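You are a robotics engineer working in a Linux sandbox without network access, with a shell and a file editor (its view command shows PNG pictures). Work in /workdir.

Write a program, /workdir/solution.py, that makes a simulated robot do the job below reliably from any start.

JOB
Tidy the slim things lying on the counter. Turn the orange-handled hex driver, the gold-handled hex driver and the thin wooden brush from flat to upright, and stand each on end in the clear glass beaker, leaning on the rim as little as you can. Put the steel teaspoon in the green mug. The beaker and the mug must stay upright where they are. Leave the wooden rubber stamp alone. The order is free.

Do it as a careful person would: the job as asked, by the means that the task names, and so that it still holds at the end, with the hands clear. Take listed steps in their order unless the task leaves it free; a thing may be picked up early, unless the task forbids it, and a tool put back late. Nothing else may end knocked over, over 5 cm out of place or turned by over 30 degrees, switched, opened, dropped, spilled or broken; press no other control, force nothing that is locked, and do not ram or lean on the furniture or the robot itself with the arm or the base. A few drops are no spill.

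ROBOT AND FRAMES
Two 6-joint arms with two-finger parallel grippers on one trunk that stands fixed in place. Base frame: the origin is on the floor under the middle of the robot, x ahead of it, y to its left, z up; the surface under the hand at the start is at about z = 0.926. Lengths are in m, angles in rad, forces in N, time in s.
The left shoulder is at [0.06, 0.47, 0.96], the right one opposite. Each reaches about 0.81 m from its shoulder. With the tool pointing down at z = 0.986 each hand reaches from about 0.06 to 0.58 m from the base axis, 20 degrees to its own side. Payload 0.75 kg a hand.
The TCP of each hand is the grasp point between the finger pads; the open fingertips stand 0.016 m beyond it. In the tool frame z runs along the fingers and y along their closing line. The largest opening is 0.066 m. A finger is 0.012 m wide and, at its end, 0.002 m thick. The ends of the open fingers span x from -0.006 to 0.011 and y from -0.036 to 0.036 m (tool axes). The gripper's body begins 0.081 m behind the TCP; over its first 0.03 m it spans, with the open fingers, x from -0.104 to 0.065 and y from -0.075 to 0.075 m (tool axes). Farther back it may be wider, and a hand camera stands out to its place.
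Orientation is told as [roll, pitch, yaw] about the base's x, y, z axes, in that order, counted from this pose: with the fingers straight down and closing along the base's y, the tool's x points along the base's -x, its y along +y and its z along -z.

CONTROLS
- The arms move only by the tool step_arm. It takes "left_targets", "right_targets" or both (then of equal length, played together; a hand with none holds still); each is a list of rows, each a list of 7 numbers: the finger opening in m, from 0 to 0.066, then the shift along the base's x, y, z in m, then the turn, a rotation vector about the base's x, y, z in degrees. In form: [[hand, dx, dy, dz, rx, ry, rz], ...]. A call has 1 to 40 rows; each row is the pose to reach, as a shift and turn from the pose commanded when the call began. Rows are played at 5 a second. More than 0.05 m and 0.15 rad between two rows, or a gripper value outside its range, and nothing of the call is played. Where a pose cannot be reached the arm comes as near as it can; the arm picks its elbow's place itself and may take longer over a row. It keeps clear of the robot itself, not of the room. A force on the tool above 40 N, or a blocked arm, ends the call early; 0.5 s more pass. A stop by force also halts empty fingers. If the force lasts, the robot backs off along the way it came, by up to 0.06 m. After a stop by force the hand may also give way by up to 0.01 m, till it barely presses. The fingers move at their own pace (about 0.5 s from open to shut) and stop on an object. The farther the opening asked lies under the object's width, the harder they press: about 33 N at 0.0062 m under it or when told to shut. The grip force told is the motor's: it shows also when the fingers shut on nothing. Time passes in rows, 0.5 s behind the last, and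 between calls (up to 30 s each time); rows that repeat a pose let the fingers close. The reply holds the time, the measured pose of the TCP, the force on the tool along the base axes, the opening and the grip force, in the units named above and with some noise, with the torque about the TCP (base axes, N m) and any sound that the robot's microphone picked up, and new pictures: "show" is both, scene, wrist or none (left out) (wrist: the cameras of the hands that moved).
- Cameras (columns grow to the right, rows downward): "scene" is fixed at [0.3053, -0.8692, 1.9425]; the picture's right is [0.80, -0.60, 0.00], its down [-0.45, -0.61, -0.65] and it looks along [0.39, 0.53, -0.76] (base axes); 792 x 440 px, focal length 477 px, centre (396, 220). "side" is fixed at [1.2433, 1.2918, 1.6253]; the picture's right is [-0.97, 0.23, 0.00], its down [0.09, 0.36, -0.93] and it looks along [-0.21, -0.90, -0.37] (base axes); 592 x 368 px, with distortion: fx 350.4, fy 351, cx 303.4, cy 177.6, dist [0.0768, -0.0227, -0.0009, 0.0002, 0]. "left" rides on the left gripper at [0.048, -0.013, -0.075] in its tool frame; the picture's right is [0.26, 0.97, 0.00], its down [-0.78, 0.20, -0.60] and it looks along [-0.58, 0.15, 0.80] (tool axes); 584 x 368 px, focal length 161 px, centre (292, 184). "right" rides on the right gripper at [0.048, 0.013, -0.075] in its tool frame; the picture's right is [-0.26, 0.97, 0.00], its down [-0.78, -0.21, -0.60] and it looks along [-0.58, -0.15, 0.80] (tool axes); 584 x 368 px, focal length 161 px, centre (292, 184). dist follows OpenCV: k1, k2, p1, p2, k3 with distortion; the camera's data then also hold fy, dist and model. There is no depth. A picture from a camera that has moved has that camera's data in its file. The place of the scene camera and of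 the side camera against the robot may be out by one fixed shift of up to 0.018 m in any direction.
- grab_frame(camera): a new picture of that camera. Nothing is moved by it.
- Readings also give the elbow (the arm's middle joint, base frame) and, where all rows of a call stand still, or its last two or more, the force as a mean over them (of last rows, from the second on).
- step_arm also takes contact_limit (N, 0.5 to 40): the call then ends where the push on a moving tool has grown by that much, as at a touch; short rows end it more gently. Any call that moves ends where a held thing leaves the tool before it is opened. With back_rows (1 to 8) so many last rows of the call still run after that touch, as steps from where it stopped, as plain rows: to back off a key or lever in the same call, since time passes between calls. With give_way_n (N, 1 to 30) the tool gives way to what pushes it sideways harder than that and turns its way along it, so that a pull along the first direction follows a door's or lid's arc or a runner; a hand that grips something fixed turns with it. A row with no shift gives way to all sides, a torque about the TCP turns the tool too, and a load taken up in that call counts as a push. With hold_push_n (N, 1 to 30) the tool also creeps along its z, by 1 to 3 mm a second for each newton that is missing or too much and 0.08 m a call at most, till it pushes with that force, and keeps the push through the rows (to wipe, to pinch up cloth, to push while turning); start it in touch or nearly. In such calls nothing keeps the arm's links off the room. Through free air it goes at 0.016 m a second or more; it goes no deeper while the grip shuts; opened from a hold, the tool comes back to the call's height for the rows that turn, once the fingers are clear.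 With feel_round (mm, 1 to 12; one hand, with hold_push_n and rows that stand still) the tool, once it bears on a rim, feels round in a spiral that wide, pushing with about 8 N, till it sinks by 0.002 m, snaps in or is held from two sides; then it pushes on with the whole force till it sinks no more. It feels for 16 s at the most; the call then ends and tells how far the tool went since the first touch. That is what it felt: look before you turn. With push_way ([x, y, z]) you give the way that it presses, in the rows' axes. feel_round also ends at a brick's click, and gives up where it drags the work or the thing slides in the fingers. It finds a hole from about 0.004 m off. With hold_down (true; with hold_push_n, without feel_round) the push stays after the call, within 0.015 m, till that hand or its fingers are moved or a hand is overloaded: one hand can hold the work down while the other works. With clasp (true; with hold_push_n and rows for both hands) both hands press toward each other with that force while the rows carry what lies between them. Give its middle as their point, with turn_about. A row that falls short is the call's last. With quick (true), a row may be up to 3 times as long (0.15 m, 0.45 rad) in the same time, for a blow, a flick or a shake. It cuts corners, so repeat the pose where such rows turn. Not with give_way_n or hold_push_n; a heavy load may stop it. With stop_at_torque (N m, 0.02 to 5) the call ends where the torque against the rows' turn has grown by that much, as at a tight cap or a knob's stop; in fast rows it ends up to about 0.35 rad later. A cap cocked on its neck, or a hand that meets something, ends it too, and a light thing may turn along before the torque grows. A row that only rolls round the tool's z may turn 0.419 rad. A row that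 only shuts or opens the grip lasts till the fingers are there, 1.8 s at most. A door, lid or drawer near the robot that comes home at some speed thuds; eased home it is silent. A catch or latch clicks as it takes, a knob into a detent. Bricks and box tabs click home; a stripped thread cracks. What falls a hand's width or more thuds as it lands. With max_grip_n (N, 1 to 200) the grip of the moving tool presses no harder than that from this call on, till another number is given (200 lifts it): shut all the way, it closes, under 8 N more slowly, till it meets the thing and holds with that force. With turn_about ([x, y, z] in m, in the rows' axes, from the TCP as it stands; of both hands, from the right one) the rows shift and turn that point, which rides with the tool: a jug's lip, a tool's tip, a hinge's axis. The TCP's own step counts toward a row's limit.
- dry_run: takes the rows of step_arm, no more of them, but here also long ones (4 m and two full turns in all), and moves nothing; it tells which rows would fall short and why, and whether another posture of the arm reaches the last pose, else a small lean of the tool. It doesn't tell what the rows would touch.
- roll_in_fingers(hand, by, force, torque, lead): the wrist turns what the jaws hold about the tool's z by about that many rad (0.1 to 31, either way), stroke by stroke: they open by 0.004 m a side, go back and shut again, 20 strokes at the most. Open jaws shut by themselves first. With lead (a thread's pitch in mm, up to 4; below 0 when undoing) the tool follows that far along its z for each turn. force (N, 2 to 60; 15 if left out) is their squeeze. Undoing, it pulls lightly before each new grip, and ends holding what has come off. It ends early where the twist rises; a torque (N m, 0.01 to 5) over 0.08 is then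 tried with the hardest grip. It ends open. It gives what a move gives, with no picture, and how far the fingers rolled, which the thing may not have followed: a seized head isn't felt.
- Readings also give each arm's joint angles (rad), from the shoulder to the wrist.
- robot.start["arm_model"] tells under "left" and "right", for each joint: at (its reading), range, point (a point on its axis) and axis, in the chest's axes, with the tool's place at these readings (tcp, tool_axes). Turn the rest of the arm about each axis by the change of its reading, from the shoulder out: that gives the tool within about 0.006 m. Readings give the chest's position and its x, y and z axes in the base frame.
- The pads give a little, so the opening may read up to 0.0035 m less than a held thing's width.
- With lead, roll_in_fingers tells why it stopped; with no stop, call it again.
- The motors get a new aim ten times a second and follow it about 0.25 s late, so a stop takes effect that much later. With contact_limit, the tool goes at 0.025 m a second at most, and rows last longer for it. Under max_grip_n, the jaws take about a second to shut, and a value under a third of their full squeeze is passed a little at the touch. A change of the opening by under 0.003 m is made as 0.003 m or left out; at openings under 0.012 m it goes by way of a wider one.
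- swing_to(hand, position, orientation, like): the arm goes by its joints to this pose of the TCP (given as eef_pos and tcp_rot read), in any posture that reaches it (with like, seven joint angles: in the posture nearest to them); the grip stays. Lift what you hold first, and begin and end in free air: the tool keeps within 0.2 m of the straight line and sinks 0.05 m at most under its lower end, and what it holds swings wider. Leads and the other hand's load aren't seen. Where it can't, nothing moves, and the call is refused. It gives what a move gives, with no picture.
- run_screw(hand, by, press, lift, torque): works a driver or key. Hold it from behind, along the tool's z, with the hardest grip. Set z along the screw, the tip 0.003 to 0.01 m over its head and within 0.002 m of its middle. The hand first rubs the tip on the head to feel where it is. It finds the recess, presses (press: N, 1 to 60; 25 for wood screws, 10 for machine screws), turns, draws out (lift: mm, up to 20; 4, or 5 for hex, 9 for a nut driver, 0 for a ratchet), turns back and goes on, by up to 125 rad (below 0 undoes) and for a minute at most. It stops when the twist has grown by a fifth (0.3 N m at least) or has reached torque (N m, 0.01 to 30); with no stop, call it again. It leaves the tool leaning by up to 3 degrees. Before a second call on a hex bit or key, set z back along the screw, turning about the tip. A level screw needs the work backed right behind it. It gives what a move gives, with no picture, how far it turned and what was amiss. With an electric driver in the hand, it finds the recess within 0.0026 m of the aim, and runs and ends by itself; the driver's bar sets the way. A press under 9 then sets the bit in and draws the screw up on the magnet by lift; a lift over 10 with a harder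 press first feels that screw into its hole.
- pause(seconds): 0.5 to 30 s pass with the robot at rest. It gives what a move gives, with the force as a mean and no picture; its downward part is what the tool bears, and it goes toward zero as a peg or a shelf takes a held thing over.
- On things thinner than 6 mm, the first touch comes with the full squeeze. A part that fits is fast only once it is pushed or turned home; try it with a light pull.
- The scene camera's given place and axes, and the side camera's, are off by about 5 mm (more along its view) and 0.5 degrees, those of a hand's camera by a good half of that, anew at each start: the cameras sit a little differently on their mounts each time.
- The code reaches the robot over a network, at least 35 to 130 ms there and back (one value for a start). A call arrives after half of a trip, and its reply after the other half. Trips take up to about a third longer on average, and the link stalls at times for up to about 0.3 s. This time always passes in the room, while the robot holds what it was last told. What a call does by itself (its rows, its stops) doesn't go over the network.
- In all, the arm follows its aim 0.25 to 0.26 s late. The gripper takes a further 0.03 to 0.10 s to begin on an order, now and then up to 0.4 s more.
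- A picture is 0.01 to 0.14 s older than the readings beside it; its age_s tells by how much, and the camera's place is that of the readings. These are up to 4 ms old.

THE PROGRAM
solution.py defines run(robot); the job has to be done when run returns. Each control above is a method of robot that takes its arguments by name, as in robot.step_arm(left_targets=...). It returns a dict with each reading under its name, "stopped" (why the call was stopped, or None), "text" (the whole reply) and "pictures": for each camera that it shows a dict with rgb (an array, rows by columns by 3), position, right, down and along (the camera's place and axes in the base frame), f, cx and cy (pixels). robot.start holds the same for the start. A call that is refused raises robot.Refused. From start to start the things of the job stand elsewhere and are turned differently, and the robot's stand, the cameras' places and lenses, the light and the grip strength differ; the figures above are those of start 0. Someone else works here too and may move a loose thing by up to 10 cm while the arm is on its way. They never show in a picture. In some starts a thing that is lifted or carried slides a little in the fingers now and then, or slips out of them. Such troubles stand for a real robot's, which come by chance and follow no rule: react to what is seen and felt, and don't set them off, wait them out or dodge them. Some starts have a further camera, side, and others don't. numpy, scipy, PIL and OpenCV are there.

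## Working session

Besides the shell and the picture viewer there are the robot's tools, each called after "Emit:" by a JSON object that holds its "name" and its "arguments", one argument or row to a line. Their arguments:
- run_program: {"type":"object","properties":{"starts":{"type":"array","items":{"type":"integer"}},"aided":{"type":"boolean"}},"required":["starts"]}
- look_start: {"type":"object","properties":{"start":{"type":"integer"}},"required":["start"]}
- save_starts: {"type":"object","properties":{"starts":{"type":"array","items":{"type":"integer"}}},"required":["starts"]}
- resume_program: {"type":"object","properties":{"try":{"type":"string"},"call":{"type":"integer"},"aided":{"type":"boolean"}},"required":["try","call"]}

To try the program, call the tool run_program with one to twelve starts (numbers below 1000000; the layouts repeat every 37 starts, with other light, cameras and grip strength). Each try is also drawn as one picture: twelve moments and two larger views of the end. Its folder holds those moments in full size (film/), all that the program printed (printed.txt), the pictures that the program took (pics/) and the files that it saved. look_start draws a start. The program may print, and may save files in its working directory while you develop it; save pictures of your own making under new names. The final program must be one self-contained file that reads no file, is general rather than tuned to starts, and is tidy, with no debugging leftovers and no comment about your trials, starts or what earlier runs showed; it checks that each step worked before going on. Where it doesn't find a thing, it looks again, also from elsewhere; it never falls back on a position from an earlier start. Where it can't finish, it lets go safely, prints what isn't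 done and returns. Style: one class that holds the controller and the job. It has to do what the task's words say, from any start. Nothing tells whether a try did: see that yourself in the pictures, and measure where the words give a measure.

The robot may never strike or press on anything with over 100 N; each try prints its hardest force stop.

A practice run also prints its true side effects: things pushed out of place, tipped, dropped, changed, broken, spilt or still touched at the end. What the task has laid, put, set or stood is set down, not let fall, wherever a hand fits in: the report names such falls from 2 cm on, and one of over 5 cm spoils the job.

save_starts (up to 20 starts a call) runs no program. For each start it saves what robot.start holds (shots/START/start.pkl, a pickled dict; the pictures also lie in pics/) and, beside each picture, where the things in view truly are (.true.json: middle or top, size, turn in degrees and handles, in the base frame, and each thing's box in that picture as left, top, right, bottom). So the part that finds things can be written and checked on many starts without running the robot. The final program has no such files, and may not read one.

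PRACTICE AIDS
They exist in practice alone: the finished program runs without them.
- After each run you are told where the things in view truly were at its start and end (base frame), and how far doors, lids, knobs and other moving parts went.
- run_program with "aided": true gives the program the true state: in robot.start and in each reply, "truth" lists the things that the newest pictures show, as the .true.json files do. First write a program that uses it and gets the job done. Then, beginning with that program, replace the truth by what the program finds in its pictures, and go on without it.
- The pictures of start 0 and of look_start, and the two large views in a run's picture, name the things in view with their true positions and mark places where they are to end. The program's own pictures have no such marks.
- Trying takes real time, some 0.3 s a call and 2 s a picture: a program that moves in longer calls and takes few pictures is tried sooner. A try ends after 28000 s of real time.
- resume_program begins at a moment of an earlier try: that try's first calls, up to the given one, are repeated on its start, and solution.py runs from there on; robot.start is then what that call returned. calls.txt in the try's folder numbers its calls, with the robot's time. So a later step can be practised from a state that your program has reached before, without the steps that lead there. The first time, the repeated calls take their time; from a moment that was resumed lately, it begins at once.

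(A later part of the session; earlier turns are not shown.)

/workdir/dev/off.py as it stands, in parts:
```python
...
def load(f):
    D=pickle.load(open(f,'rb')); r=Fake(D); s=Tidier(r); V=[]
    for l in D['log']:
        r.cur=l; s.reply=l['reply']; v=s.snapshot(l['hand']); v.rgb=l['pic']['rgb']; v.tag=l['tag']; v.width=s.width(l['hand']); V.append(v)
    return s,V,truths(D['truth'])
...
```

Emit:
{"name": "run_program", "arguments": {
  "starts": [128,129,130,131,132,133,134,135,136,137,138,139],
  "aided": true
}}

```text
start 128: the program ran to its end; ended at 531 s after 312 calls; force stops 0; side effects: none; picture: runs/030_start128/film.png
truly, at the start (base frame, m): hex driver middle [0.424, 0.039, 0.934], turned 131.0 degrees; lab beaker middle [0.581, -0.005, 0.973], turned -50.0 degrees; phone stand middle [1.836, -0.418, 0.936], turned -48.0 degrees; hex driver middle [0.558, 0.172, 0.934], turned -102.0 degrees; lacquer brush middle [0.47, -0.235, 0.931], turned 99.0 degrees; teaspoon middle [0.571, -0.354, 0.933], turned -157.0 degrees; mug middle [0.581, -0.201, 0.973], turned 39.0 degrees
truly, at the end (base frame, m): hex driver middle [0.597, -0.011, 1.012], turned -116.0 degrees; lab beaker middle [0.581, -0.005, 0.973], turned -50.0 degrees; phone stand middle [1.836, -0.418, 0.936], turned -48.0 degrees; hex driver middle [0.582, 0.009, 1.012], turned 22.0 degrees; lacquer brush middle [0.57, -0.014, 1.01], turned 15.0 degrees; teaspoon middle [0.586, -0.227, 0.998], turned 147.0 degrees; mug middle [0.581, -0.201, 0.973], turned 39.0 degrees
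129 gold driver: it has slipped out of the fingers
leans [('ora', 'stand', 0.6), ('gol', 'stand', 0.7), ('bru', 'stand', 0.4), ('spo', 'insid', 0.7)]

start 129: the program ran to its end; ended at 466 s after 249 calls; force stops 0; side effects: none; picture: runs/030_start129/film.png
truly, at the start (base frame, m): hex driver middle [0.422, 0.12, 0.934], turned 90.0 degrees; lab beaker middle [0.515, 0.031, 0.973], turned 84.0 degrees; phone stand middle [1.756, -0.566, 0.936], turned -20.0 degrees; hex driver middle [0.481, 0.172, 0.934], turned 93.0 degrees; lacquer brush middle [0.415, -0.24, 0.931], turned 0.0 degrees; teaspoon middle [0.415, -0.31, 0.933], turned 0.0 degrees; mug middle [0.535, -0.072, 0.973], turned 1.0 degrees
truly, at the end (base frame, m): hex driver middle [0.534, 0.028, 1.012], turned -157.0 degrees; lab beaker middle [0.515, 0.031, 0.973], turned 84.0 degrees; phone stand middle [1.756, -0.566, 0.936], turned -20.0 degrees; hex driver middle [0.517, 0.047, 1.012], turned -113.0 degrees; lacquer brush middle [0.507, 0.016, 1.01], turned -174.0 degrees; teaspoon middle [0.52, -0.05, 0.997], turned -87.0 degrees; mug middle [0.535, -0.072, 0.973], turned 1.0 degrees
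89 gold driver: it is not where it was
leans [('ora', 'stand', 0.7), ('gol', 'stand', 1.1), ('bru', 'stand', 0.4), ('spo', 'insid', 1.1)]

start 130: the program ran to its end; ended at 541 s after 318 calls; force stops 0; side effects: none; picture: runs/030_start130/film.png
truly, at the start (base frame, m): hex driver middle [0.596, 0.144, 0.934], turned -43.0 degrees; lab beaker middle [0.538, 0.006, 0.973], turned -25.0 degrees; phone stand middle [1.827, -0.487, 0.936], turned -85.0 degrees; hex driver middle [0.559, 0.344, 0.934], turned -71.0 degrees; lacquer brush middle [0.519, -0.2, 0.931], turned 0.0 degrees; teaspoon middle [0.542, -0.341, 0.933], turned 132.0 degrees; mug middle [0.604, -0.122, 0.973], turned 23.0 degrees
truly, at the end (base frame, m): hex driver middle [0.557, 0.0, 1.012], turned -122.0 degrees; lab beaker middle [0.538, 0.006, 0.973], turned -25.0 degrees; phone stand middle [1.827, -0.487, 0.936], turned -85.0 degrees; hex driver middle [0.538, 0.021, 1.012], turned -157.0 degrees; lacquer brush middle [0.53, -0.008, 1.01], turned 146.0 degrees; teaspoon middle [0.596, -0.108, 0.997], turned -102.0 degrees; mug middle [0.604, -0.122, 0.973], turned 23.0 degrees
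truly, parts that move: counter cabinet first top drawer slides from 0 (shut) to 380 (open) mm: 0 at the start, 0 to 0 on the way, 0 at the end
62 orange driver: it has slipped out of the fingers
leans [('ora', 'stand', 0.3), ('gol', 'stand', 0.9), ('bru', 'stand', 0.4), ('spo', 'insid', 0.9)]

start 131: the program ran to its end; ended at 477 s after 251 calls; force stops 0; side effects: none; picture: runs/030_start131/film.png
truly, at the start (base frame, m): hex driver middle [0.555, 0.293, 0.934], turned 85.0 degrees; lab beaker middle [0.467, 0.014, 0.973], turned -5.0 degrees; phone stand middle [1.816, -0.426, 0.936], turned -80.0 degrees; hex driver middle [0.493, 0.121, 0.934], turned 87.0 degrees; lacquer brush middle [0.643, -0.125, 0.931], turned 95.0 degrees; teaspoon middle [0.564, -0.362, 0.933], turned -42.0 degrees; mug middle [0.451, -0.105, 0.973], turned -150.0 degrees
truly, at the end (base frame, m): hex driver middle [0.489, 0.01, 1.012], turned -157.0 degrees; lab beaker middle [0.467, 0.014, 0.973], turned -5.0 degrees; phone stand middle [1.816, -0.426, 0.936], turned -80.0 degrees; hex driver middle [0.467, 0.03, 1.012], turned -165.0 degrees; lacquer brush middle [0.457, 0.001, 1.01], turned -131.0 degrees; teaspoon middle [0.457, -0.073, 0.999], turned -65.0 degrees; mug middle [0.451, -0.105, 0.973], turned -150.0 degrees
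leans [('ora', 'stand', 0.5), ('gol', 'stand', 0.3), ('bru', 'stand', 0.5), ('spo', 'insid', 0.6)]

start 132: the program ran to its end; ended at 721 s after 450 calls; force stops 0; side effects: none; picture: runs/030_start132/film.png
truly, at the start (base frame, m): hex driver middle [0.569, 0.074, 0.934], turned -67.0 degrees; lab beaker middle [0.601, -0.046, 0.973], turned 124.0 degrees; phone stand middle [1.811, -0.373, 0.936], turned -69.0 degrees; hex driver middle [0.551, 0.239, 0.934], turned -172.0 degrees; lacquer brush middle [0.469, -0.273, 0.931], turned 0.0 degrees; teaspoon middle [0.501, -0.331, 0.933], turned -165.0 degrees; mug middle [0.451, -0.162, 0.973], turned 39.0 degrees
truly, at the end (base frame, m): hex driver middle [0.619, -0.056, 1.012], turned 9.0 degrees; lab beaker middle [0.602, -0.046, 0.973], turned 124.0 degrees; phone stand middle [1.811, -0.373, 0.936], turned -69.0 degrees; hex driver middle [0.6, -0.031, 1.012], turned -155.0 degrees; lacquer brush middle [0.59, -0.058, 1.01], turned -9.0 degrees; teaspoon middle [0.433, -0.152, 0.997], turned -71.0 degrees; mug middle [0.451, -0.162, 0.973], turned 39.0 degrees
truly, parts that move: counter cabinet first top drawer slides from 0 (shut) to 380 (open) mm: 0 at the start, 0 to 0 on the way, 0 at the end
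168 gold driver: it has slipped out of the fingers
196 gold driver: it has slipped out of the fingers
219 gold driver: it has slipped out of the fingers
378 spoon: it has slipped out of the fingers
412 spoon: it is not where it was
leans [('ora', 'stand', 0.5), ('gol', 'stand', 0.4), ('bru', 'stand', 0.4), ('spo', 'insid', 0.5)]

start 133: the program ran to its end; ended at 672 s after 375 calls; force stops 0; side effects: none; picture: runs/030_start133/film.png
truly, at the start (base frame, m): hex driver middle [0.499, 0.163, 0.934], turned -134.0 degrees; lab beaker middle [0.647, 0.049, 0.973], turned -57.0 degrees; phone stand middle [1.978, -0.392, 0.936], turned -38.0 degrees; hex driver middle [0.523, 0.305, 0.934], turned 46.0 degrees; lacquer brush middle [0.736, -0.181, 0.931], turned -77.0 degrees; teaspoon middle [0.655, -0.247, 0.933], turned 93.0 degrees; mug middle [0.596, -0.07, 0.973], turned -17.0 degrees
truly, at the end (base frame, m): hex driver middle [0.645, 0.032, 1.012], turned -105.0 degrees; lab beaker middle [0.647, 0.049, 0.973], turned -57.0 degrees; phone stand middle [1.978, -0.392, 0.936], turned -38.0 degrees; hex driver middle [0.667, 0.056, 1.012], turned -143.0 degrees; lacquer brush middle [0.639, 0.062, 1.009], turned -37.0 degrees; teaspoon middle [0.602, -0.058, 0.998], turned -157.0 degrees; mug middle [0.596, -0.07, 0.973], turned -17.0 degrees
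truly, parts that move: counter cabinet first top drawer slides from 0 (shut) to 380 (open) mm: 0 at the start, 0 to 0 on the way, 0 at the end
206 spoon: it is not where it was
leans [('ora', 'stand', 0.3), ('gol', 'stand', 0.5), ('bru', 'stand', 0.3), ('spo', 'insid', 0.4)]

start 134: the program ran to its end; ended at 541 s after 279 calls; force stops 0; side effects: none; picture: runs/030_start134/film.png
truly, at the start (base frame, m): hex driver middle [0.466, 0.105, 0.934], turned 99.0 degrees; lab beaker middle [0.502, -0.041, 0.973], turned 81.0 degrees; phone stand middle [1.946, -0.517, 0.936], turned -28.0 degrees; hex driver middle [0.505, 0.202, 0.934], turned 99.0 degrees; lacquer brush middle [0.488, -0.337, 0.931], turned 89.0 degrees; teaspoon middle [0.57, -0.37, 0.933], turned -124.0 degrees; mug middle [0.619, -0.187, 0.973], turned -77.0 degrees
truly, at the end (base frame, m): hex driver middle [0.52, -0.042, 1.012], turned -114.0 degrees; lab beaker middle [0.502, -0.041, 0.973], turned 81.0 degrees; phone stand middle [1.946, -0.517, 0.936], turned -28.0 degrees; hex driver middle [0.501, -0.025, 1.012], turned -113.0 degrees; lacquer brush middle [0.493, -0.053, 1.01], turned 112.0 degrees; teaspoon middle [0.627, -0.147, 0.999], turned -117.0 degrees; mug middle [0.619, -0.187, 0.973], turned -77.0 degrees
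truly, parts that move: counter cabinet first top drawer slides from 0 (shut) to 380 (open) mm: 0 at the start, 0 to 0 on the way, 0 at the end
214 spoon: it is not where it was
leans [('ora', 'stand', 0.3), ('gol', 'stand', 1.1), ('bru', 'stand', 0.7), ('spo', 'insid', 0.8)]

start 135: the program ran to its end; ended at 476 s after 260 calls; force stops 0; side effects: none; picture: runs/030_start135/film.png
truly, at the start (base frame, m): hex driver middle [0.591, 0.238, 0.934], turned 104.0 degrees; lab beaker middle [0.462, 0.139, 0.973], turned -151.0 degrees; phone stand middle [1.954, -0.27, 0.936], turned 111.0 degrees; hex driver middle [0.455, 0.472, 0.934], turned 154.0 degrees; lacquer brush middle [0.45, -0.089, 0.931], turned -178.0 degrees; teaspoon middle [0.442, -0.256, 0.933], turned 42.0 degrees; mug middle [0.46, 0.004, 0.973], turned -42.0 degrees
truly, at the end (base frame, m): hex driver middle [0.475, 0.133, 1.012], turned 31.0 degrees; lab beaker middle [0.462, 0.139, 0.973], turned -151.0 degrees; phone stand middle [1.954, -0.27, 0.936], turned 111.0 degrees; hex driver middle [0.456, 0.154, 1.012], turned -104.0 degrees; lacquer brush middle [0.457, 0.121, 1.01], turned 37.0 degrees; teaspoon middle [0.471, 0.021, 0.998], turned -156.0 degrees; mug middle [0.46, 0.004, 0.973], turned -41.0 degrees
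truly, parts that move: counter cabinet first top drawer slides from 0 (shut) to 380 (open) mm: 0 at the start, 0 to 0 on the way, 0 at the end
57 orange driver: it has slipped out of the fingers
leans [('ora', 'stand', 0.2), ('gol', 'stand', 0.9), ('bru', 'stand', 0.3), ('spo', 'insid', 0.5)]

start 136: the program ran to its end; ended at 523 s after 281 calls; force stops 0; side effects: none; picture: runs/030_start136/film.png
truly, at the start (base frame, m): hex driver middle [0.441, 0.146, 0.934], turned 86.0 degrees; lab beaker middle [0.613, 0.108, 0.973], turned 51.0 degrees; phone stand middle [1.891, -0.311, 0.936], turned 101.0 degrees; hex driver middle [0.473, 0.303, 0.934], turned -7.0 degrees; lacquer brush middle [0.572, -0.12, 0.931], turned -81.0 degrees; teaspoon middle [0.433, -0.299, 0.933], turned -22.0 degrees; mug middle [0.476, -0.062, 0.973], turned -84.0 degrees
truly, at the end (base frame, m): hex driver middle [0.629, 0.114, 1.012], turned -106.0 degrees; lab beaker middle [0.613, 0.107, 0.973], turned 51.0 degrees; phone stand middle [1.891, -0.311, 0.936], turned 101.0 degrees; hex driver middle [0.613, 0.09, 1.012], turned -105.0 degrees; lacquer brush middle [0.6, 0.118, 1.01], turned 126.0 degrees; teaspoon middle [0.485, -0.021, 0.999], turned -112.0 degrees; mug middle [0.476, -0.062, 0.973], turned -84.0 degrees
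159 brush: it is not where it was
leans [('ora', 'stand', 0.6), ('gol', 'stand', 0.8), ('bru', 'stand', 0.6), ('spo', 'insid', 0.7)]

start 137: the program ran to its end; ended at 851 s after 529 calls; force stops 0; side effects: none; picture: runs/030_start137/film.png
truly, at the start (base frame, m): hex driver middle [0.652, 0.042, 0.934], turned 132.0 degrees; lab beaker middle [0.49, -0.146, 0.973], turned 89.0 degrees; phone stand middle [1.966, -0.423, 0.936], turned -87.0 degrees; hex driver middle [0.617, 0.212, 0.934], turned -90.0 degrees; lacquer brush middle [0.635, -0.291, 0.931], turned -28.0 degrees; teaspoon middle [0.536, -0.436, 0.933], turned 18.0 degrees; mug middle [0.676, -0.173, 0.973], turned -2.0 degrees
truly, at the end (base frame, m): hex driver middle [0.496, -0.121, 1.012], turned -28.0 degrees; lab beaker middle [0.511, -0.136, 0.973], turned 81.0 degrees; phone stand middle [1.966, -0.423, 0.936], turned -87.0 degrees; hex driver middle [0.524, -0.136, 1.012], turned -11.0 degrees; lacquer brush middle [0.501, -0.149, 1.01], turned -122.0 degrees; teaspoon middle [0.668, -0.152, 0.997], turned -114.0 degrees; mug middle [0.676, -0.173, 0.973], turned -2.0 degrees
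truly, parts that move: counter cabinet first top drawer slides from 0 (shut) to 380 (open) mm: 0 at the start, 0 to 0 on the way, 0 at the end
89 orange driver: it cannot be lined up
105 orange driver: it is not where it was
127 orange driver: it has slipped out of the fingers
288 lift gold driver 25.9 0.7
471 spoon: it has slipped out of the fingers
490 spoon: it has slipped out of the fingers
leans [('ora', 'stand', 0.5), ('gol', 'stand', 0.5), ('bru', 'stand', 1.1), ('spo', 'insid', 1.3)]

start 138: the program ran to its end; ended at 490 s after 287 calls; force stops 0; side effects: none; picture: runs/030_start138/film.png
truly, at the start (base frame, m): hex driver middle [0.669, 0.11, 0.934], turned 47.0 degrees; lab beaker middle [0.533, 0.009, 0.973], turned -96.0 degrees; phone stand middle [1.961, -0.311, 0.936], turned -89.0 degrees; hex driver middle [0.56, 0.283, 0.934], turned 78.0 degrees; lacquer brush middle [0.551, -0.188, 0.931], turned 173.0 degrees; teaspoon middle [0.59, -0.377, 0.933], turned -128.0 degrees; mug middle [0.569, -0.093, 0.973], turned -5.0 degrees
truly, at the end (base frame, m): hex driver middle [0.551, 0.002, 1.012], turned -144.0 degrees; lab beaker middle [0.533, 0.009, 0.973], turned -96.0 degrees; phone stand middle [1.961, -0.311, 0.936], turned -89.0 degrees; hex driver middle [0.532, 0.023, 1.012], turned -156.0 degrees; lacquer brush middle [0.521, -0.007, 1.01], turned 97.0 degrees; teaspoon middle [0.575, -0.099, 0.998], turned -179.0 degrees; mug middle [0.569, -0.094, 0.973], turned -5.0 degrees
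102 gold driver: it is not where it was
leans [('ora', 'stand', 0.2), ('gol', 'stand', 0.6), ('bru', 'stand', 0.4), ('spo', 'insid', 0.3)]

start 139: the program ran to its end; ended at 450 s after 244 calls; force stops 0; side effects: none; picture: runs/030_start139/film.png
truly, at the start (base frame, m): hex driver middle [0.554, 0.113, 0.934], turned 97.0 degrees; lab beaker middle [0.542, 0.024, 0.973], turned -83.0 degrees; phone stand middle [1.889, -0.307, 0.936], turned -172.0 degrees; hex driver middle [0.431, 0.25, 0.934], turned 90.0 degrees; lacquer brush middle [0.424, -0.19, 0.931], turned 0.0 degrees; teaspoon middle [0.424, -0.26, 0.933], turned 0.0 degrees; mug middle [0.598, -0.158, 0.973], turned -59.0 degrees
truly, at the end (base frame, m): hex driver middle [0.56, 0.021, 1.012], turned -115.0 degrees; lab beaker middle [0.542, 0.024, 0.973], turned -84.0 degrees; phone stand middle [1.889, -0.307, 0.936], turned -172.0 degrees; hex driver middle [0.541, 0.037, 1.012], turned -156.0 degrees; lacquer brush middle [0.529, 0.01, 1.01], turned -66.0 degrees; teaspoon middle [0.612, -0.148, 0.998], turned 174.0 degrees; mug middle [0.598, -0.158, 0.973], turned -59.0 degrees
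truly, parts that move: counter cabinet first top drawer slides from 0 (shut) to 380 (open) mm: 0 at the start, 0 to 0 on the way, 0 at the end
leans [('ora', 'stand', 0.8), ('gol', 'stand', 0.4), ('bru', 'stand', 0.7), ('spo', 'insid', 0.3)]
```

```bash
cd /workdir && cat > dev/t46.py <<'EOF'
import pickle,sys,glob
import numpy as np
for d in sorted(glob.glob('/workdir/runs/%s*'%sys.argv[1])):
    P=pickle.load(open(d+'/log.pkl','rb'))
    last={}
    for i,(name,k,r,e) in enumerate(P['calls']):
        if r and r.get('truth'):
            for j,t in enumerate(r['truth']):
                last[t.get('id',t.get('name'))+str(np.round(t.get('size',0),3))]=(i,t)
    print(d[-12:],len(P['calls']),[(k[:10],i,t.get('tilt')) for k,(i,t) in last.items() if any(w in k for w in ('driver','brush','spoon'))])
EOF
python dev/t46.py 030; cat runs/030_start137/trace.txt | cut -c1-190 | sed -n 1,140p
```

```text
030_start128 312 [('hex driver', 311, 90), ('lacquer br', 311, 89), ('teaspoon[0', 311, 70)]
030_start129 249 [('hex driver', 248, 90), ('lacquer br', 248, 90), ('teaspoon[0', 248, 68)]
030_start130 318 [('hex driver', 317, 90), ('lacquer br', 317, 90), ('teaspoon[0', 317, 68)]
030_start131 251 [('hex driver', 250, 90), ('lacquer br', 250, 90), ('teaspoon[0', 250, 71)]
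030_start132 450 [('hex driver', 449, 90), ('lacquer br', 449, 90), ('teaspoon[0', 449, 68)]
030_start133 375 [('hex driver', 374, 90), ('lacquer br', 374, 90), ('teaspoon[0', 374, 71)]
030_start134 279 [('hex driver', 278, 90), ('lacquer br', 278, 90), ('teaspoon[0', 278, 72)]
030_start135 260 [('hex driver', 259, 90), ('lacquer br', 259, 90), ('teaspoon[0', 259, 71)]
030_start136 281 [('hex driver', 280, 90), ('lacquer br', 280, 91), ('teaspoon[0', 280, 73)]
030_start137 529 [('hex driver', 528, 90), ('lacquer br', 528, 90), ('teaspoon[0', 528, 69)]
030_start138 287 [('hex driver', 286, 90), ('lacquer br', 286, 90), ('teaspoon[0', 286, 72)]
030_start139 244 [('hex driver', 243, 90), ('lacquer br', 243, 90), ('teaspoon[0', 243, 70)]
20 #6 locate mug True [] [ 0.6629 -0.1755  0.926 ] [1. 0. 0.]
20 #7 locate beaker True [] [ 0.4925 -0.1448  0.926 ] [1. 0. 0.]
20 #8 locate spoon True [] [ 0.6104 -0.4198  0.933 ] [-0.968 -0.252  0.   ]
39 #17 locate mug True [] [ 0.656  -0.1717  0.926 ] [1. 0. 0.]
39 #18 locate beaker True [] [ 0.4866 -0.1436  0.926 ] [1. 0. 0.]
39 #19 locate orange driver True [] [0.7095 0.0968 0.934 ] [-0.743 -0.669  0.   ]
39 #20 locate gold driver True [] [0.5339 0.2123 0.934 ] [1.    0.003 0.   ]
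39 #21 locate brush True [] [ 0.565  -0.2552  0.9315] [ 0.885 -0.467  0.   ]
39 #22 locate stamp True [] [ 0.7993 -0.1016  0.926 ] [ 1.    -0.021  0.   ]
39 #23 locate spoon True [] [ 0.5998 -0.4151  0.933 ] [-0.955 -0.296  0.   ]
39 plan orange driver right 7.2 s122 p52 r15 flip 
40 grip left 0.066 0.0661 tipz 279.9
41 grip right 0.026 0.026 tipz 275.5
43 #25 locate orange driver True [] [0.7086 0.098  0.934 ] [-0.747 -0.665  0.   ]
45 glide right [0.595 0.005 0.956] err [-0.5  0.6 -1.4] [0.1 0.2 0. ] tipz 16.2 F [-17.4, -17.7, -0.5]
46 #27 locate orange driver True [] [0.7083 0.0985 0.934 ] [-0.742 -0.67   0.   ]
47 grip right 0.0134 0.0129 tipz 16.7
49 glide right [0.607 0.011 0.947] err [ 0.6 -0.   1.1] [ 0.1 -0.1 -0.1] tipz 9.3 F [1.6, -0.2, -6.1]
51 glide right [0.609 0.013 0.941] err [-0.   0.6  2.9] [ 0.3 -0.2 -0. ] tipz 5.8 F [-15.7, -16.9, 2.8]
52 grip right 0.0 0.0025 tipz 6.3
54 glide right [0.596 0.005 0.981] err [ 0.5 -0.6 -3.7] [-0.3  0.3  0.1] tipz 38.9 F [21.0, 21.4, -1.5]
65 #30 locate beaker True [] [ 0.4875 -0.1441  0.926 ] [1. 0. 0.]
65 #31 measure orange driver True [] tip in thing [117.3   0.3  -1.9] pitch 51.6 yaw -0.5 foot [-59.6 -22.2 109.8] lean [0.3 0.5]
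67 glide right [ 0.486 -0.151  1.165] err [ 0.9  0.7 -1.6] [-0.2  0.3 -0.1] tipz 225.6 F [6.7, 8.2, 0.0]
69 #34 locate beaker True [] [ 0.488  -0.1439  0.926 ] [1. 0. 0.]
69 #35 measure orange driver True [] tip in thing [117.   -0.3  -2.5] pitch 51.5 yaw -0.5 foot [  8.2  -4.2 108.7] lean [0.4 0.2]
71 glide right [ 0.488 -0.151  1.128] err [-0.1 -0.5 -0.9] [ 0.1  0.2 -0. ] tipz 190.0 F [-1.8, -0.4, 1.7]
73 #38 locate beaker True [] [ 0.4881 -0.1442  0.926 ] [1. 0. 0.]
73 #39 measure orange driver True [] tip in thing [116.8  -0.3  -2.4] pitch 51.8 yaw -0.6 foot [ 9.6 -4.3 73.2] lean [-0.1 -0.1]
75 glide right [ 0.493 -0.154  1.11 ] err [ 0.1 -0.5 -2.7] [-0.4  0.2 -0.1] tipz 170.0 F [-12.3, -11.4, -9.6]
77 #42 locate beaker True [] [ 0.4882 -0.1446  0.926 ] [1. 0. 0.]
77 #43 measure orange driver True [] tip in thing [113.6   1.2  -2.6] pitch 52.2 yaw -1.5 foot [ 16.2 -10.3  56.5] lean [-0.4  1.1]
79 glide right [ 0.493 -0.153  1.107] err [ 1.2  0.1 -0.1] [ 0.1  0.1 -0.2] tipz 169.5 F [-11.7, -12.4, -9.7]
81 #46 locate beaker True [] [ 0.4881 -0.1444  0.926 ] [1. 0. 0.]
81 #47 measure orange driver True [] tip in thing [112.7   2.9  -2.4] pitch 52.5 yaw -3.2 foot [ 18.6 -11.   57. ] lean [-0.8  1.4]
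83 glide right [ 0.493 -0.151  1.106] err [ 0.9 -1.1 -1.5] [-0.2  0.   0.1] tipz 167.1 F [-11.5, -11.5, -7.5]
85 #50 locate beaker True [] [ 0.488  -0.1444  0.926 ] [1. 0. 0.]
85 #51 measure orange driver True [] tip in thing [110.9   3.9  -1.9] pitch 52.7 yaw -4.9 foot [ 18.3 -11.6  56.4] lean [-0.7  1.7]
87 glide right [ 0.492 -0.151  1.105] err [-0.4 -1.  -0.6] [ 0.  0. -0.] tipz 166.3 F [-3.9, -4.1, -0.4]
89 #54 locate beaker True [] [ 0.4881 -0.1444  0.926 ] [1. 0. 0.]
89 #55 measure orange driver True [] tip in thing [119.6   1.   -1.5] pitch 51.7 yaw -2.1 foot [10.4  0.4 46.9] lean [ 1.9 -2.4]
89 PRINT orange driver: it cannot be lined up
90 glide right [ 0.486 -0.151  1.165] err [ 0.  -0.  -0.2] [ 0.   0.1 -0.1] tipz 227.1 F [-12.8, -13.8, -12.5]
95 glide right [ 0.457 -0.293  0.95 ] err [ 1.2  0.5 -0.6] [ 0.2 -0.4  0.1] tipz 11.2 F [-12.6, 0.5, 0.1]
97 glide right [ 0.456 -0.286  0.944] err [-1.8  1.3  2. ] [-0.2  0.  -0. ] tipz 7.8 F [10.2, 0.5, -5.4]
99 grip right 0.0145 0.0146 tipz 8.2
100 glide right [ 0.461 -0.324  0.976] err [ 0.4 -1.8  0.6] [-0.2 -0.6  0.2] tipz 38.0 F [1.1, 1.2, -8.8]
101 #58 locate orange driver True [] [ 0.4087 -0.1644  0.934 ] [ 0.365 -0.931  0.   ]
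101 plan orange driver right 0.2 s122 p22 r0  
102 grip left 0.066 0.0661 tipz 277.2
103 grip right 0.026 0.0255 tipz 38.7
105 #60 locate orange driver False [] [ 0.4087 -0.1644  0.934 ] [ 0.365 -0.931  0.   ]
105 PRINT orange driver: it is not where it was
106 glide right [ 0.463 -0.302  0.989] err [ 1.1 -0.1 -0.8] [-0.2 -0.1  0.2] tipz 47.4 F [-15.1, -3.0, -3.9]
108 #62 locate orange driver False [] [ 0.4087 -0.1644  0.934 ] [ 0.365 -0.931  0.   ]
110 #64 locate orange driver True [] [ 0.4025 -0.1059  0.934 ] [ 0.359 -0.933  0.   ]
112 #66 locate orange driver True [] [ 0.4019 -0.1074  0.934 ] [ 0.357 -0.934  0.   ]
112 plan orange driver right 0.4 s122 p15 r0  
113 grip left 0.066 0.0661 tipz 277.3
114 grip right 0.026 0.0255 tipz 134.2
116 #68 locate orange driver True [] [ 0.4031 -0.1064  0.934 ] [ 0.357 -0.934  0.   ]
118 glide right [ 0.45  -0.23   0.962] err [-1.4  0.7  1.2] [-0.1 -0.1  0. ] tipz 21.8 F [15.6, 7.2, 0.4]
119 #70 locate orange driver True [] [ 0.4031 -0.1064  0.934 ] [ 0.357 -0.934  0.   ]
120 grip right 0.0134 0.0134 tipz 21.6
122 glide right [ 0.449 -0.226  0.947] err [-0.8  1.8 -0.4] [0.3 0.2 0. ] tipz 4.8 F [-15.9, -7.9, -2.9]
124 glide right [ 0.449 -0.225  0.94 ] err [ 0.9 -0.6  1.5] [ 0.1 -0.1 -0. ] tipz -0.2 F [7.8, 0.7, 16.1]
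125 grip right 0.0 0.0025 tipz 0.0
126 glide right [ 0.45  -0.23   0.987] err [ 1.5 -0.5 -0.1] [ 0.1 -0.5 -0. ] tipz 45.5 F [0.7, 0.9, -9.0]
127 PRINT orange driver: it has slipped out of the fingers
130 #72 locate orange driver True [] [ 0.4113 -0.1256  0.934 ] [ 0.336 -0.942  0.   ]
132 #74 locate orange driver True [] [ 0.4125 -0.1266  0.934 ] [ 0.336 -0.942  0.   ]
132 plan orange driver right 0.5 s122 p30 r7  
133 grip left 0.066 0.0661 tipz 277.8
134 grip right 0.026 0.026 tipz 124.9
137 #76 locate orange driver True [] [ 0.4133 -0.1252  0.934 ] [ 0.332 -0.943  0.   ]
139 glide right [ 0.457 -0.259  0.96 ] err [0.3 0.4 0.7] [ 0.2 -0.1 -0.1] tipz 21.4 F [1.0, -0.1, -7.1]
140 #78 locate orange driver True [] [ 0.4135 -0.1255  0.934 ] [ 0.331 -0.944  0.   ]
141 grip right 0.0134 0.0129 tipz 22.2
143 glide right [ 0.456 -0.251  0.946] err [-0.3 -0.  -1.4] [-0.1  0.  -0.2] tipz 5.5 F [-14.7, -5.2, -1.4]
145 glide right [ 0.456 -0.249  0.94 ] err [ 0.4 -1.1  2.1] [ 0.  -0.3 -0. ] tipz 2.5 F [-6.4, -3.8, 6.3]
146 grip right 0.0 0.0025 tipz 2.3
147 glide right [ 0.457 -0.259  0.985] err [-0.1  0.8 -0.4] [-0.3  0.1  0.2] tipz 45.2 F [-0.1, 1.2, -8.6]
152 #81 locate beaker True [] [ 0.4858 -0.1448  0.926 ] [1. 0. 0.]
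152 #82 measure orange driver True [] tip in thing [116.9  -0.6  -6. ] pitch 30.2 yaw 0.1 foot [-26.4 -56.3 108.2] lean [-0.2 -0.1]
154 glide right [ 0.482 -0.141  1.164] err [1.2 0.8 1.4] [ 0.2  0.4 -0.5] tipz 228.3 F [1.6, -0.1, -8.1]
156 #85 locate beaker True [] [ 0.4873 -0.1464  0.926 ] [1. 0. 0.]
156 #86 measure orange driver True [] tip in thing [117.6  -0.6  -7. ] pitch 30.5 yaw 0.5 foot [ -2.6  12.7 110.7] lean [-0.1 -0.4]
158 glide right [ 0.484 -0.142  1.129] err [ 0.7 -0.3 -1.7] [-0.1 -0.1 -0. ] tipz 189.8 F [12.1, 5.9, -0.1]
160 #89 locate beaker True [] [ 0.4874 -0.1462  0.926 ] [1. 0. 0.]
160 #90 measure orange driver True [] tip in thing [116.8  -0.5  -6.2] pitch 30.2 yaw 0.2 foot [-1.7 10.  73.1] lean [0.3 0.3]
162 glide right [ 0.483 -0.137  1.11 ] err [-0.5  1.  -2.1] [-0.4  0.   0.1] tipz 170.6 F [12.3, 5.7, -2.0]
164 #93 locate beaker True [] [ 0.4873 -0.1463  0.926 ] [1. 0. 0.]
164 #94 measure orange driver True [] tip in thing [117.5  -0.8  -5.3] pitch 30.1 yaw 0.3 foot [-2.4 17.5 53.2] lean [-0.   0.4]
166 glide right [ 0.483 -0.138  1.073] err [ 1.1 -0.4  0. ] [ 0.2 -0.1 -0.1] tipz 135.6 F [1.3, 2.9, -6.5]
168 #97 locate beaker True [] [ 0.4858 -0.1441  0.926 ] [1. 0. 0.]
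168 #98 measure orange driver True [] tip in thing [116.6  -1.   -4.9] pitch 30.0 yaw 0.5 foot [ 1.  14.4 18.9] lean [-0.3 -0. ]
170 glide right [ 0.482 -0.136  1.072] err [-1.1 -0.1 -2.1] [-0.3  0.1  0.2] tipz 132.5 F [1.2, 1.4, -8.5]
172 #101 locate beaker True [] [ 0.4857 -0.1435  0.926 ] [1. 0. 0.]
172 #102 measure orange driver True [] tip in thing [116.3  -0.3  -5. ] pitch 29.8 yaw 0.8 foot [-2.4 13.9 16.3] lean [-0.1  0.6]
173 glide right [ 0.481 -0.135  1.054] err [ 0.5 -0.5  7.8] [ 0.5 -0.8 -0.2] tipz 125.3 F [-0.6, -2.4, 10.8]
175 #105 locate beaker True [] [ 0.4858 -0.1433  0.926 ] [1. 0. 0.]
175 #106 measure orange driver True [] tip in thing [115.7  -0.7  -5. ] pitch 29.4 yaw 0.6 foot [-1.  16.3  9.5] lean [-0.5 -0.2]
177 grip right 0.0145 0.0146 tipz 121.8
178 glide right [ 0.465 -0.176  1.087] err [-0.2  0.4 -1.9] [-0.4 -0.1  0.1] tipz 147.8 F [14.7, 7.8, 0.2]
182 #110 inspect orange driver True [] foot [ 0.2 14.6  9.3] lean [-0.7 -0.3]
182 plan gold driver left 4.9 s60 p-20 r-7  shift
184 grip right 0.066 0.0658 tipz 275.1
185 grip left 0.028 0.028 tipz 214.1
187 #112 locate gold driver True [] [0.5336 0.2126 0.934 ] [1.    0.001 0.   ]
189 glide left [0.585 0.217 0.965] err [ 0.3  1.4 -2.3] [ 0.   0.3 -0. ] tipz 19.9 F [-23.3, 12.4, -5.0]
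190 #114 locate gold driver True [] [0.5335 0.2124 0.934 ] [1.    0.001 0.   ]
191 grip left 0.028 0.028 tipz 19.9
193 glide left [0.591 0.215 0.95 ] err [ 0.8 -0.5 -0.4] [-0.1 -0.1 -0.1] tipz 7.0 F [25.2, -11.6, 1.7]
195 glide left [0.592 0.214 0.944] err [-0.8 -2.1  2.8] [-0.4 -0.1 -0.3] tipz 3.5 F [-12.8, 4.7, 3.5]
196 grip left 0.0 0.0174 tipz 2.7
197 glide left [0.585 0.217 0.99 ] err [-0.3  2.6 -2.4] [ 0.3  0.3 -0.2] tipz 44.8 F [-2.5, -0.3, -8.8]
212 glide left [0.413 0.107 0.956] err [ 0.7 -0.7 -0.5] [-0.2 -0.2  0.1] tipz 12.5 F [-7.7, 6.3, 0.7]
214 glide left [0.412 0.104 0.947] err [ 2.9 -0.3  3.6] [-0.5 -0.6  0.3] tipz 7.2 F [13.3, -4.9, 16.5]
216 grip left 0.0274 0.0274 tipz 6.3
217 glide left [0.42  0.121 0.997] err [-0.2  1.1  0.1] [ 0.3 -0.4 -0.1] tipz 53.8 F [-1.6, -0.4, -9.9]
218 #117 locate gold driver True [] [0.4156 0.161  0.934 ] [ 0.006 -1.     0.   ]
218 plan gold driver right 0.6 s122 p30 r7  
220 grip left 0.066 0.0661 tipz 278.6
221 grip right 0.026 0.0258 tipz 276.9
223 #119 locate gold driver True [] [0.4158 0.1623 0.934 ] [ 0.009 -1.     0.   ]
225 glide right [0.414 0.022 0.96 ] err [0.9 0.4 1.6] [-0.2 -0.2  0.1] tipz 22.3 F [-13.5, -17.2, -4.1]
226 #121 locate gold driver True [] [0.4153 0.1628 0.934 ] [ 0.011 -1.     0.   ]
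227 grip right 0.0134 0.0137 tipz 21.0
229 glide right [0.415 0.03  0.946] err [0.1 0.8 0.2] [ 0.2 -0.1  0.1] tipz 7.1 F [-4.6, -6.4, 1.8]
231 glide right [0.416 0.032 0.94 ] err [0.9 0.5 1.7] [ 0.2 -0.2 -0.2] tipz 2.2 F [-11.1, -19.1, -0.5]
232 grip right 0.0 0.0025 tipz 2.9
233 glide right [0.413 0.022 0.985] err [0.8 0.4 0.6] [-0.2 -0.   0. ] tipz 46.2 F [-0.5, -0.1, -7.2]
245 #124 locate beaker True [] [ 0.4862 -0.1434  0.926 ] [1. 0. 0.]
245 #125 measure gold driver True [] tip in thing [120.1  -1.1  -5.2] pitch 34.0 yaw 0.4 foot [  9.9 -70.5 105.5] lean [-0.1 -3.9]
247 glide right [ 0.498 -0.159  1.168] err [0.9 1.3 0.8] [-0.2 -0.1 -0.1] tipz 230.9 F [15.0, 4.5, 3.9]
249 #128 locate beaker True [] [ 0.4862 -0.1441  0.926 ] [1. 0. 0.]
249 #129 measure gold driver True [] tip in thing [118.9  -0.5  -4.2] pitch 35.8 yaw 0.4 foot [ 12.7  -1.9 112. ] lean [-0.1 -1.7]
251 glide right [ 0.498 -0.16   1.167] err [ 1.7  0.6 -2.5] [-0.3 -0.2 -0. ] tipz 226.3 F [2.0, -0.7, 5.4]
253 #132 locate beaker True [] [ 0.4862 -0.144   0.926 ] [1. 0. 0.]
253 #133 measure gold driver True [] tip in thing [118.8  -0.9  -3.6] pitch 35.5 yaw 0.3 foot [ 13.   -8.9 107.6] lean [-0.2  0.7]
```

```bash
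cd /workdir && cat runs/030_start137/trace.txt | cut -c1-190 | sed -n 141,260p; python - <<'EOF'
import pickle,numpy as np
P=pickle.load(open('/workdir/runs/030_start137/log.pkl','rb'))
prev={}
for i,(name,k,r,e) in enumerate(P['calls']):
    if r and r.get('truth'):
        if i==300: print(r['truth'][0])
        for t in r['truth']:
            n=t.get('name')
            if 'beaker' in n:
                m=np.array(t['middle'])
                if n not in prev or np.linalg.norm(m-prev[n])>0.0008: print(i,n,m,t.get('tilt')); prev[n]=m
EOF
```

```text
255 glide right [ 0.498 -0.161  1.131] err [ 0.2  0.8 -1.2] [0.3 0.  0.2] tipz 191.6 F [-0.7, 0.7, 2.7]
257 #136 locate beaker True [] [ 0.4859 -0.1434  0.926 ] [1. 0. 0.]
257 #137 measure gold driver True [] tip in thing [118.3  -0.4  -4.4] pitch 35.8 yaw 0.3 foot [11.8 -7.5 73.3] lean [ 0.1 -0.7]
259 glide right [ 0.501 -0.158  1.113] err [-0.  -1.1 -2.4] [-0.4 -0.2  0.2] tipz 171.8 F [21.6, 6.3, 4.2]
261 #140 locate beaker True [] [ 0.4859 -0.1435  0.926 ] [1. 0. 0.]
261 #141 measure gold driver True [] tip in thing [118.6  -0.5  -3.8] pitch 36.1 yaw 0.0 foot [14.8 -8.  53.2] lean [0.  0.2]
263 glide right [ 0.501 -0.159  1.075] err [-0.7  1.1 -1.8] [0.  0.2 0.3] tipz 134.8 F [-17.5, -6.1, -4.7]
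265 #144 locate beaker True [] [ 0.4859 -0.1432  0.926 ] [1. 0. 0.]
265 #145 measure gold driver True [] tip in thing [ 1.188e+02  1.000e-01 -3.400e+00] pitch 36.2 yaw -0.1 foot [14.  -5.7 16. ] lean [ 0.4 -0.2]
266 glide right [ 0.501 -0.159  1.058] err [0.  0.  5.8] [ 0.2 -0.7 -0. ] tipz 125.6 F [19.0, 6.9, 4.6]
268 #148 locate beaker True [] [ 0.4859 -0.1432  0.926 ] [1. 0. 0.]
268 #149 measure gold driver True [] tip in thing [117.6   0.7   3.9] pitch 18.6 yaw -2.0 foot [ 13.2 -35.   12.2] lean [ 1.2 17.1]
270 glide right [ 0.5   -0.169  1.07 ] err [ 0.2 -1.1 -0.9] [ 0.5 -0.   0.2] tipz 134.8 F [17.1, 6.5, -0.4]
272 #152 locate beaker True [] [ 0.4901 -0.1386  0.926 ] [1. 0. 0.]
272 #153 measure gold driver True [] tip in thing [115.6   1.2   7.8] pitch 19.2 yaw -1.9 foot [11.7 -6.8 19.4] lean [-0.2 -1.1]
274 glide right [ 0.503 -0.169  1.068] err [-1.2  0.7 -1.9] [-0.4  0.1  0.1] tipz 131.6 F [14.5, 3.6, -3.3]
276 #156 locate beaker True [] [ 0.4915 -0.1375  0.926 ] [1. 0. 0.]
276 #157 measure gold driver True [] tip in thing [114.4   0.7  10.1] pitch 19.4 yaw -1.1 foot [13.1 -5.6 17.2] lean [-0.7  0.1]
277 glide right [ 0.505 -0.17   1.05 ] err [0.3 0.4 6.6] [ 0.6 -0.2 -0.5] tipz 122.1 F [2.5, -0.3, 10.1]
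279 #160 locate beaker True [] [ 0.4917 -0.1376  0.926 ] [1. 0. 0.]
279 #161 measure gold driver True [] tip in thing [115.3   0.3   8.7] pitch 19.2 yaw -0.5 foot [16.4 -7.1  6.9] lean [-0.8 -0.4]
281 grip right 0.0145 0.0146 tipz 118.7
282 glide right [ 0.505 -0.217  1.073] err [-2.2  0.6 -0.6] [-0.3 -0.3  0.2] tipz 137.9 F [12.2, 5.2, -3.6]
286 #165 inspect gold driver True [] foot [18.6 18.7  7.6] lean [ -4.8 -24.5]
288 #168 inspect orange driver True [] foot [-6.5 14.2  8.9] lean [0.6 1.4]
288 plan_lift gold driver 25.9 0.7356891551147047 right 0.122
292 grip right 0.026 0.0255 tipz 150.9
296 #171 inspect gold driver True [] foot [14.6 18.7  7.9] lean [ -2.9 -25.4]
298 glide right [ 0.499 -0.206  1.048] err [0.7 0.9 0.6] [ 0.  -0.1  0. ] tipz 118.8 F [1.5, -0.5, 4.2]
300 #174 inspect gold driver True [] foot [13.8 19.3  8.3] lean [ -2.6 -25.7]
302 glide right [ 0.499 -0.181  1.047] err [0.2 0.9 0.9] [-0.1 -0.2  0.1] tipz 117.5 F [16.5, 4.0, -4.5]
303 grip right 0.0 0.0025 tipz 118.2
304 glide right [ 0.499 -0.181  1.173] err [-0.3 -0.3 -2.9] [-0.5 -0.2  0.1] tipz 239.6 F [0.6, 0.9, -7.5]
316 #177 locate beaker True [] [ 0.5078 -0.1341  0.926 ] [1. 0. 0.]
316 #178 measure gold driver True [] tip in thing [116.9  -0.7  -7.5] pitch 29.1 yaw 0.2 foot [ -0.5 -88.4 110.4] lean [-0.7  0.9]
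318 glide right [ 0.52  -0.147  1.164] err [ 0.5 -1.7  1.9] [-0.2 -0.5 -0.2] tipz 228.7 F [11.1, 3.1, 0.4]
320 #181 locate beaker True [] [ 0.5101 -0.1355  0.926 ] [1. 0. 0.]
320 #182 measure gold driver True [] tip in thing [117.1  -0.8  -8.1] pitch 28.6 yaw 0.3 foot [ 11.3  -9.7 111.8] lean [-0.4  0.7]
322 glide right [ 0.523 -0.148  1.128] err [-0.6 -0.8 -3.6] [-0.   0.4  0.1] tipz 187.5 F [-5.6, -1.7, 0.1]
324 #185 locate beaker False [] [ 0.5101 -0.1355  0.926 ] [1. 0. 0.]
324 #186 locate beaker True [] [ 0.5101 -0.1356  0.926 ] [1. 0. 0.]
324 #187 measure gold driver True [] tip in thing [116.4  -0.9  -8. ] pitch 27.7 yaw 1.4 foot [ 12.8 -10.   71.2] lean [-0.7  1. ]
326 glide right [ 0.526 -0.148  1.109] err [ 0.3 -0.1 -2.2] [-0.1  0.2  0. ] tipz 170.1 F [16.3, 7.5, 1.1]
328 #190 locate beaker True [] [ 0.5068 -0.1335  0.926 ] [1. 0. 0.]
328 #191 measure gold driver True [] tip in thing [116.3  -0.8  -8.5] pitch 27.1 yaw 2.3 foot [ 20.2 -10.8  53.9] lean [-0.6  0.8]
330 glide right [ 0.523 -0.145  1.109] err [ 0.  -0.5  0.5] [-0.3 -0.1  0. ] tipz 172.8 F [18.3, 5.9, 1.8]
332 #194 locate beaker True [] [ 0.5066 -0.1325  0.926 ] [1. 0. 0.]
332 #195 measure gold driver True [] tip in thing [115.5  -1.5  -8.2] pitch 27.5 yaw 2.5 foot [15.4 -7.5 57.3] lean [-0.3 -0.1]
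334 glide right [ 0.523 -0.145  1.07 ] err [ 0.9 -0.7 -2.6] [-0.1  0.3 -0.3] tipz 130.9 F [14.5, 5.6, -1.2]
336 #198 locate beaker True [] [ 0.5073 -0.1333  0.926 ] [1. 0. 0.]
336 #199 measure gold driver True [] tip in thing [117.1  -1.4  -8.2] pitch 27.2 yaw 2.6 foot [14.8 -7.2 13.9] lean [0.3 0.4]
337 glide right [ 0.524 -0.146  1.054] err [0.7 0.9 5.6] [ 0.7 -0.3 -0.5] tipz 123.8 F [7.7, 2.1, 11.3]
339 #202 locate beaker True [] [ 0.5082 -0.1343  0.926 ] [1. 0. 0.]
339 #203 measure gold driver True [] tip in thing [116.5  -0.6  -8.4] pitch 26.6 yaw 2.8 foot [16.8 -4.5  7.3] lean [-0.4 -0.1]
341 grip right 0.0145 0.0146 tipz 121.2
342 glide right [ 0.519 -0.189  1.083] err [-0.9 -0.4 -1.2] [-0.6  0.2 -0. ] tipz 144.9 F [14.6, 4.4, -0.4]
357 #207 inspect gold driver True [] foot [14.8 -0.5  6.9] lean [-1.3 -1.2]
359 #210 inspect orange driver True [] foot [-16.7  13.    3.7] lean [0.2 0.3]
359 plan brush right 5.6 s70 p-10 r7 flip shift
363 grip left 0.066 0.0661 tipz 279.4
364 grip right 0.026 0.0255 tipz 149.1
366 #212 locate brush True [] [ 0.5666 -0.2534  0.9315] [ 0.88  -0.475  0.   ]
369 glide right [ 0.618 -0.286  0.964] err [ 0.2  0.3 -1.9] [-0.1  0.1 -0.2] tipz 20.1 F [23.6, 9.9, 1.6]
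370 #214 locate brush True [] [ 0.567  -0.2527  0.9315] [ 0.879 -0.478  0.   ]
371 grip right 0.022 0.0216 tipz 21.4
373 glide right [ 0.622 -0.285  0.948] err [-0.  -0.3 -1.7] [-0.4  0.   0.2] tipz 4.7 F [-25.2, -10.1, -5.6]
375 glide right [ 0.623 -0.285  0.942] err [-0.   0.6  1.8] [ 0.2 -0.2  0.2] tipz 1.2 F [-14.3, -4.5, 4.0]
376 grip right 0.0 0.0118 tipz 1.9
377 glide right [ 0.619 -0.286  0.989] err [-0.4 -2.1 -1.7] [-0.3 -0.1  0. ] tipz 45.3 F [-25.0, -10.4, -8.2]
386 glide right [ 0.534 -0.304  0.954] err [ 1.2  0.6 -3.5] [-0.1  0.1  0.1] tipz 8.7 F [20.8, 11.3, 1.1]
388 glide right [ 0.534 -0.306  0.945] err [ 0.7 -0.2  1.1] [-0.1 -0.3  0.1] tipz 3.5 F [21.4, 10.7, 1.7]
390 grip right 0.0238 0.0238 tipz 3.8
391 glide right [ 0.532 -0.295  0.994] err [-0.8 -0.4  0.4] [ 0.2  0.  -0.1] tipz 52.6 F [-19.9, -11.3, -7.0]
392 #217 locate brush True [] [ 0.5614 -0.2481  0.9315] [-0.386 -0.923  0.   ]
392 plan brush right 0.7 s123 p22 r0  
393 grip left 0.066 0.0661 tipz 279.1
394 grip right 0.026 0.0269 tipz 52.1
398 #219 locate brush True [] [ 0.5621 -0.2478  0.9315] [-0.386 -0.922  0.   ]
400 glide right [ 0.509 -0.375  0.961] err [ 0.2  0.1 -1.7] [-0.   0.1 -0.2] tipz 18.7 F [-10.9, -0.6, -1.0]
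401 #221 locate brush True [] [ 0.5618 -0.248   0.9315] [-0.387 -0.922  0.   ]
402 grip right 0.024 0.0238 tipz 20.0
404 glide right [ 0.511 -0.37   0.946] err [-0.6  1.4 -1.6] [0.  0.2 0. ] tipz 4.0 F [-14.6, -2.0, -1.5]
406 glide right [ 0.511 -0.368  0.94 ] err [ 0.2 -0.2  1.8] [ 0.1 -0.3  0.1] tipz 0.7 F [-7.8, -1.0, 5.5]
407 grip right 0.0 0.0129 tipz 0.4
408 glide right [ 0.508 -0.375  0.986] err [ 1.5 -0.2  0.8] [-0.2 -0.3  0.2] tipz 46.2 F [0.5, 0.9, -9.2]
413 #224 locate beaker True [] [ 0.5095 -0.1345  0.926 ] [1. 0. 0.]
413 #225 measure brush True [] tip in thing [121.7  -0.9  -3.7] pitch 22.5 yaw 0.0 foot [-45.5 -71.3 107.6] lean [-0.3  0. ]
415 glide right [ 0.494 -0.154  1.167] err [-0.6  0.3  1.7] [-0.1 -0.5  0. ] tipz 233.4 F [7.8, 1.3, -3.9]
417 #228 locate beaker True [] [ 0.5095 -0.1348  0.926 ] [1. 0. 0.]
417 #229 measure brush True [] tip in thing [120.7  -0.9  -4.5] pitch 22.6 yaw 0.8 foot [ -9.1 -10.9 112.7] lean [-1.2  0.4]
419 glide right [ 0.495 -0.154  1.13 ] err [-0.3 -1.6 -0.8] [-0.2  0.  -0.3] tipz 193.9 F [17.4, 6.4, 3.5]
421 #232 locate beaker True [] [ 0.5094 -0.1346  0.926 ] [1. 0. 0.]
421 #233 measure brush True [] tip in thing [122.1  -0.9  -4.6] pitch 22.5 yaw 1.0 foot [-10.3 -12.6  71.8] lean [-0.1  0.3]
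423 glide right [ 0.493 -0.155  1.113] err [-0.1  1.3  1.2] [-0.  -0.   0.4] tipz 179.3 F [-13.8, -5.3, -3.8]
425 #236 locate beaker False [] [ 0.5094 -0.1346  0.926 ] [1. 0. 0.]
425 #237 locate beaker True [] [ 0.5096 -0.1346  0.926 ] [1. 0. 0.]
425 #238 measure brush True [] tip in thing [122.8  -1.3  -3.7] pitch 22.4 yaw 0.4 foot [-13.6  -8.6  56.6] lean [ 0.5 -0.2]
427 glide right [ 0.493 -0.156  1.114] err [ 0.4 -0.6 -1.7] [-0.1  0.1 -0.5] tipz 177.1 F [2.5, -1.3, 5.3]
429 #241 locate beaker True [] [ 0.5085 -0.1331  0.926 ] [1. 0. 0.]
429 #242 measure brush True [] tip in thing [ 1.208e+02 -1.000e-01 -4.300e+00] pitch 22.5 yaw 0.6 foot [ -9.7 -14.5  56.3] lean [-0.1  0. ]
431 glide right [ 0.491 -0.153  1.112] err [0.8 0.6 0.8] [ 0.  -0.4 -0.1] tipz 177.6 F [13.5, 7.9, 0.4]
433 #245 locate beaker True [] [ 0.5075 -0.1332  0.926 ] [1. 0. 0.]
433 #246 measure brush True [] tip in thing [122.8  -0.8  -4.3] pitch 22.5 yaw 0.2 foot [-10.5  -9.7  54.8] lean [-0.1 -0.2]
435 glide right [ 0.491 -0.154  1.076] err [ 0.5  0.2 -2.2] [-0.5  0.4  0.2] tipz 138.5 F [-13.0, -5.8, -3.8]
437 #249 locate beaker True [] [ 0.5074 -0.1331  0.926 ] [1. 0. 0.]
437 #250 measure brush True [] tip in thing [122.4  -0.3  -3.6] pitch 22.8 yaw -0.8 foot [-13.4 -10.2  16.2] lean [ 1.2 -0.3]
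438 glide right [ 0.49  -0.154  1.059] err [ 2.9 -0.3  5.8] [ 0.8 -0.2 -0.6] tipz 129.4 F [6.3, 0.2, 9.3]
440 #253 locate beaker True [] [ 0.5078 -0.133   0.926 ] [1. 0. 0.]
440 #254 measure brush True [] tip in thing [120.8  -0.6  -4.1] pitch 21.5 yaw -1.5 foot [-12.2 -11.7   8.7] lean [ 1. -0.]
442 grip right 0.0249 0.0249 tipz 125.6
443 glide right [ 0.469 -0.193  1.083] err [ 1.2 -0.5 -1.1] [-0.5 -0.3  0.3] tipz 146.7 F [12.9, 8.1, -1.8]
445 #257 inspect brush True [] foot [-11.8 -11.4   8.2] lean [ 0.3 -1.1]
449 #261 inspect orange driver True [] foot [-5.5 21.1  9.8] lean [-3.2 -2.7]
455 #266 inspect gold driver True [] foot [16.   0.1  6.8] lean [-1.9 -2. ]
455 plan spoon right 3.8 s98 p22 r0 flip 
457 grip left 0.066 0.0661 tipz 277.9
458 grip right 0.026 0.0249 tipz 196.0
460 #268 locate spoon True [] [ 0.5983 -0.4126  0.933 ] [-0.949 -0.314  0.   ]
462 glide right [ 0.496 -0.446  0.963] err [-0.4  1.   1.3] [-0.   0.2  0.4] tipz 21.7 F [0.9, 0.5, -8.7]
463 #270 locate spoon True [] [ 0.5999 -0.4106  0.933 ] [-0.946 -0.323  0.   ]Traceback (most recent call last):
  File "<stdin>", line 10, in <module>
KeyError: 'middle'
```

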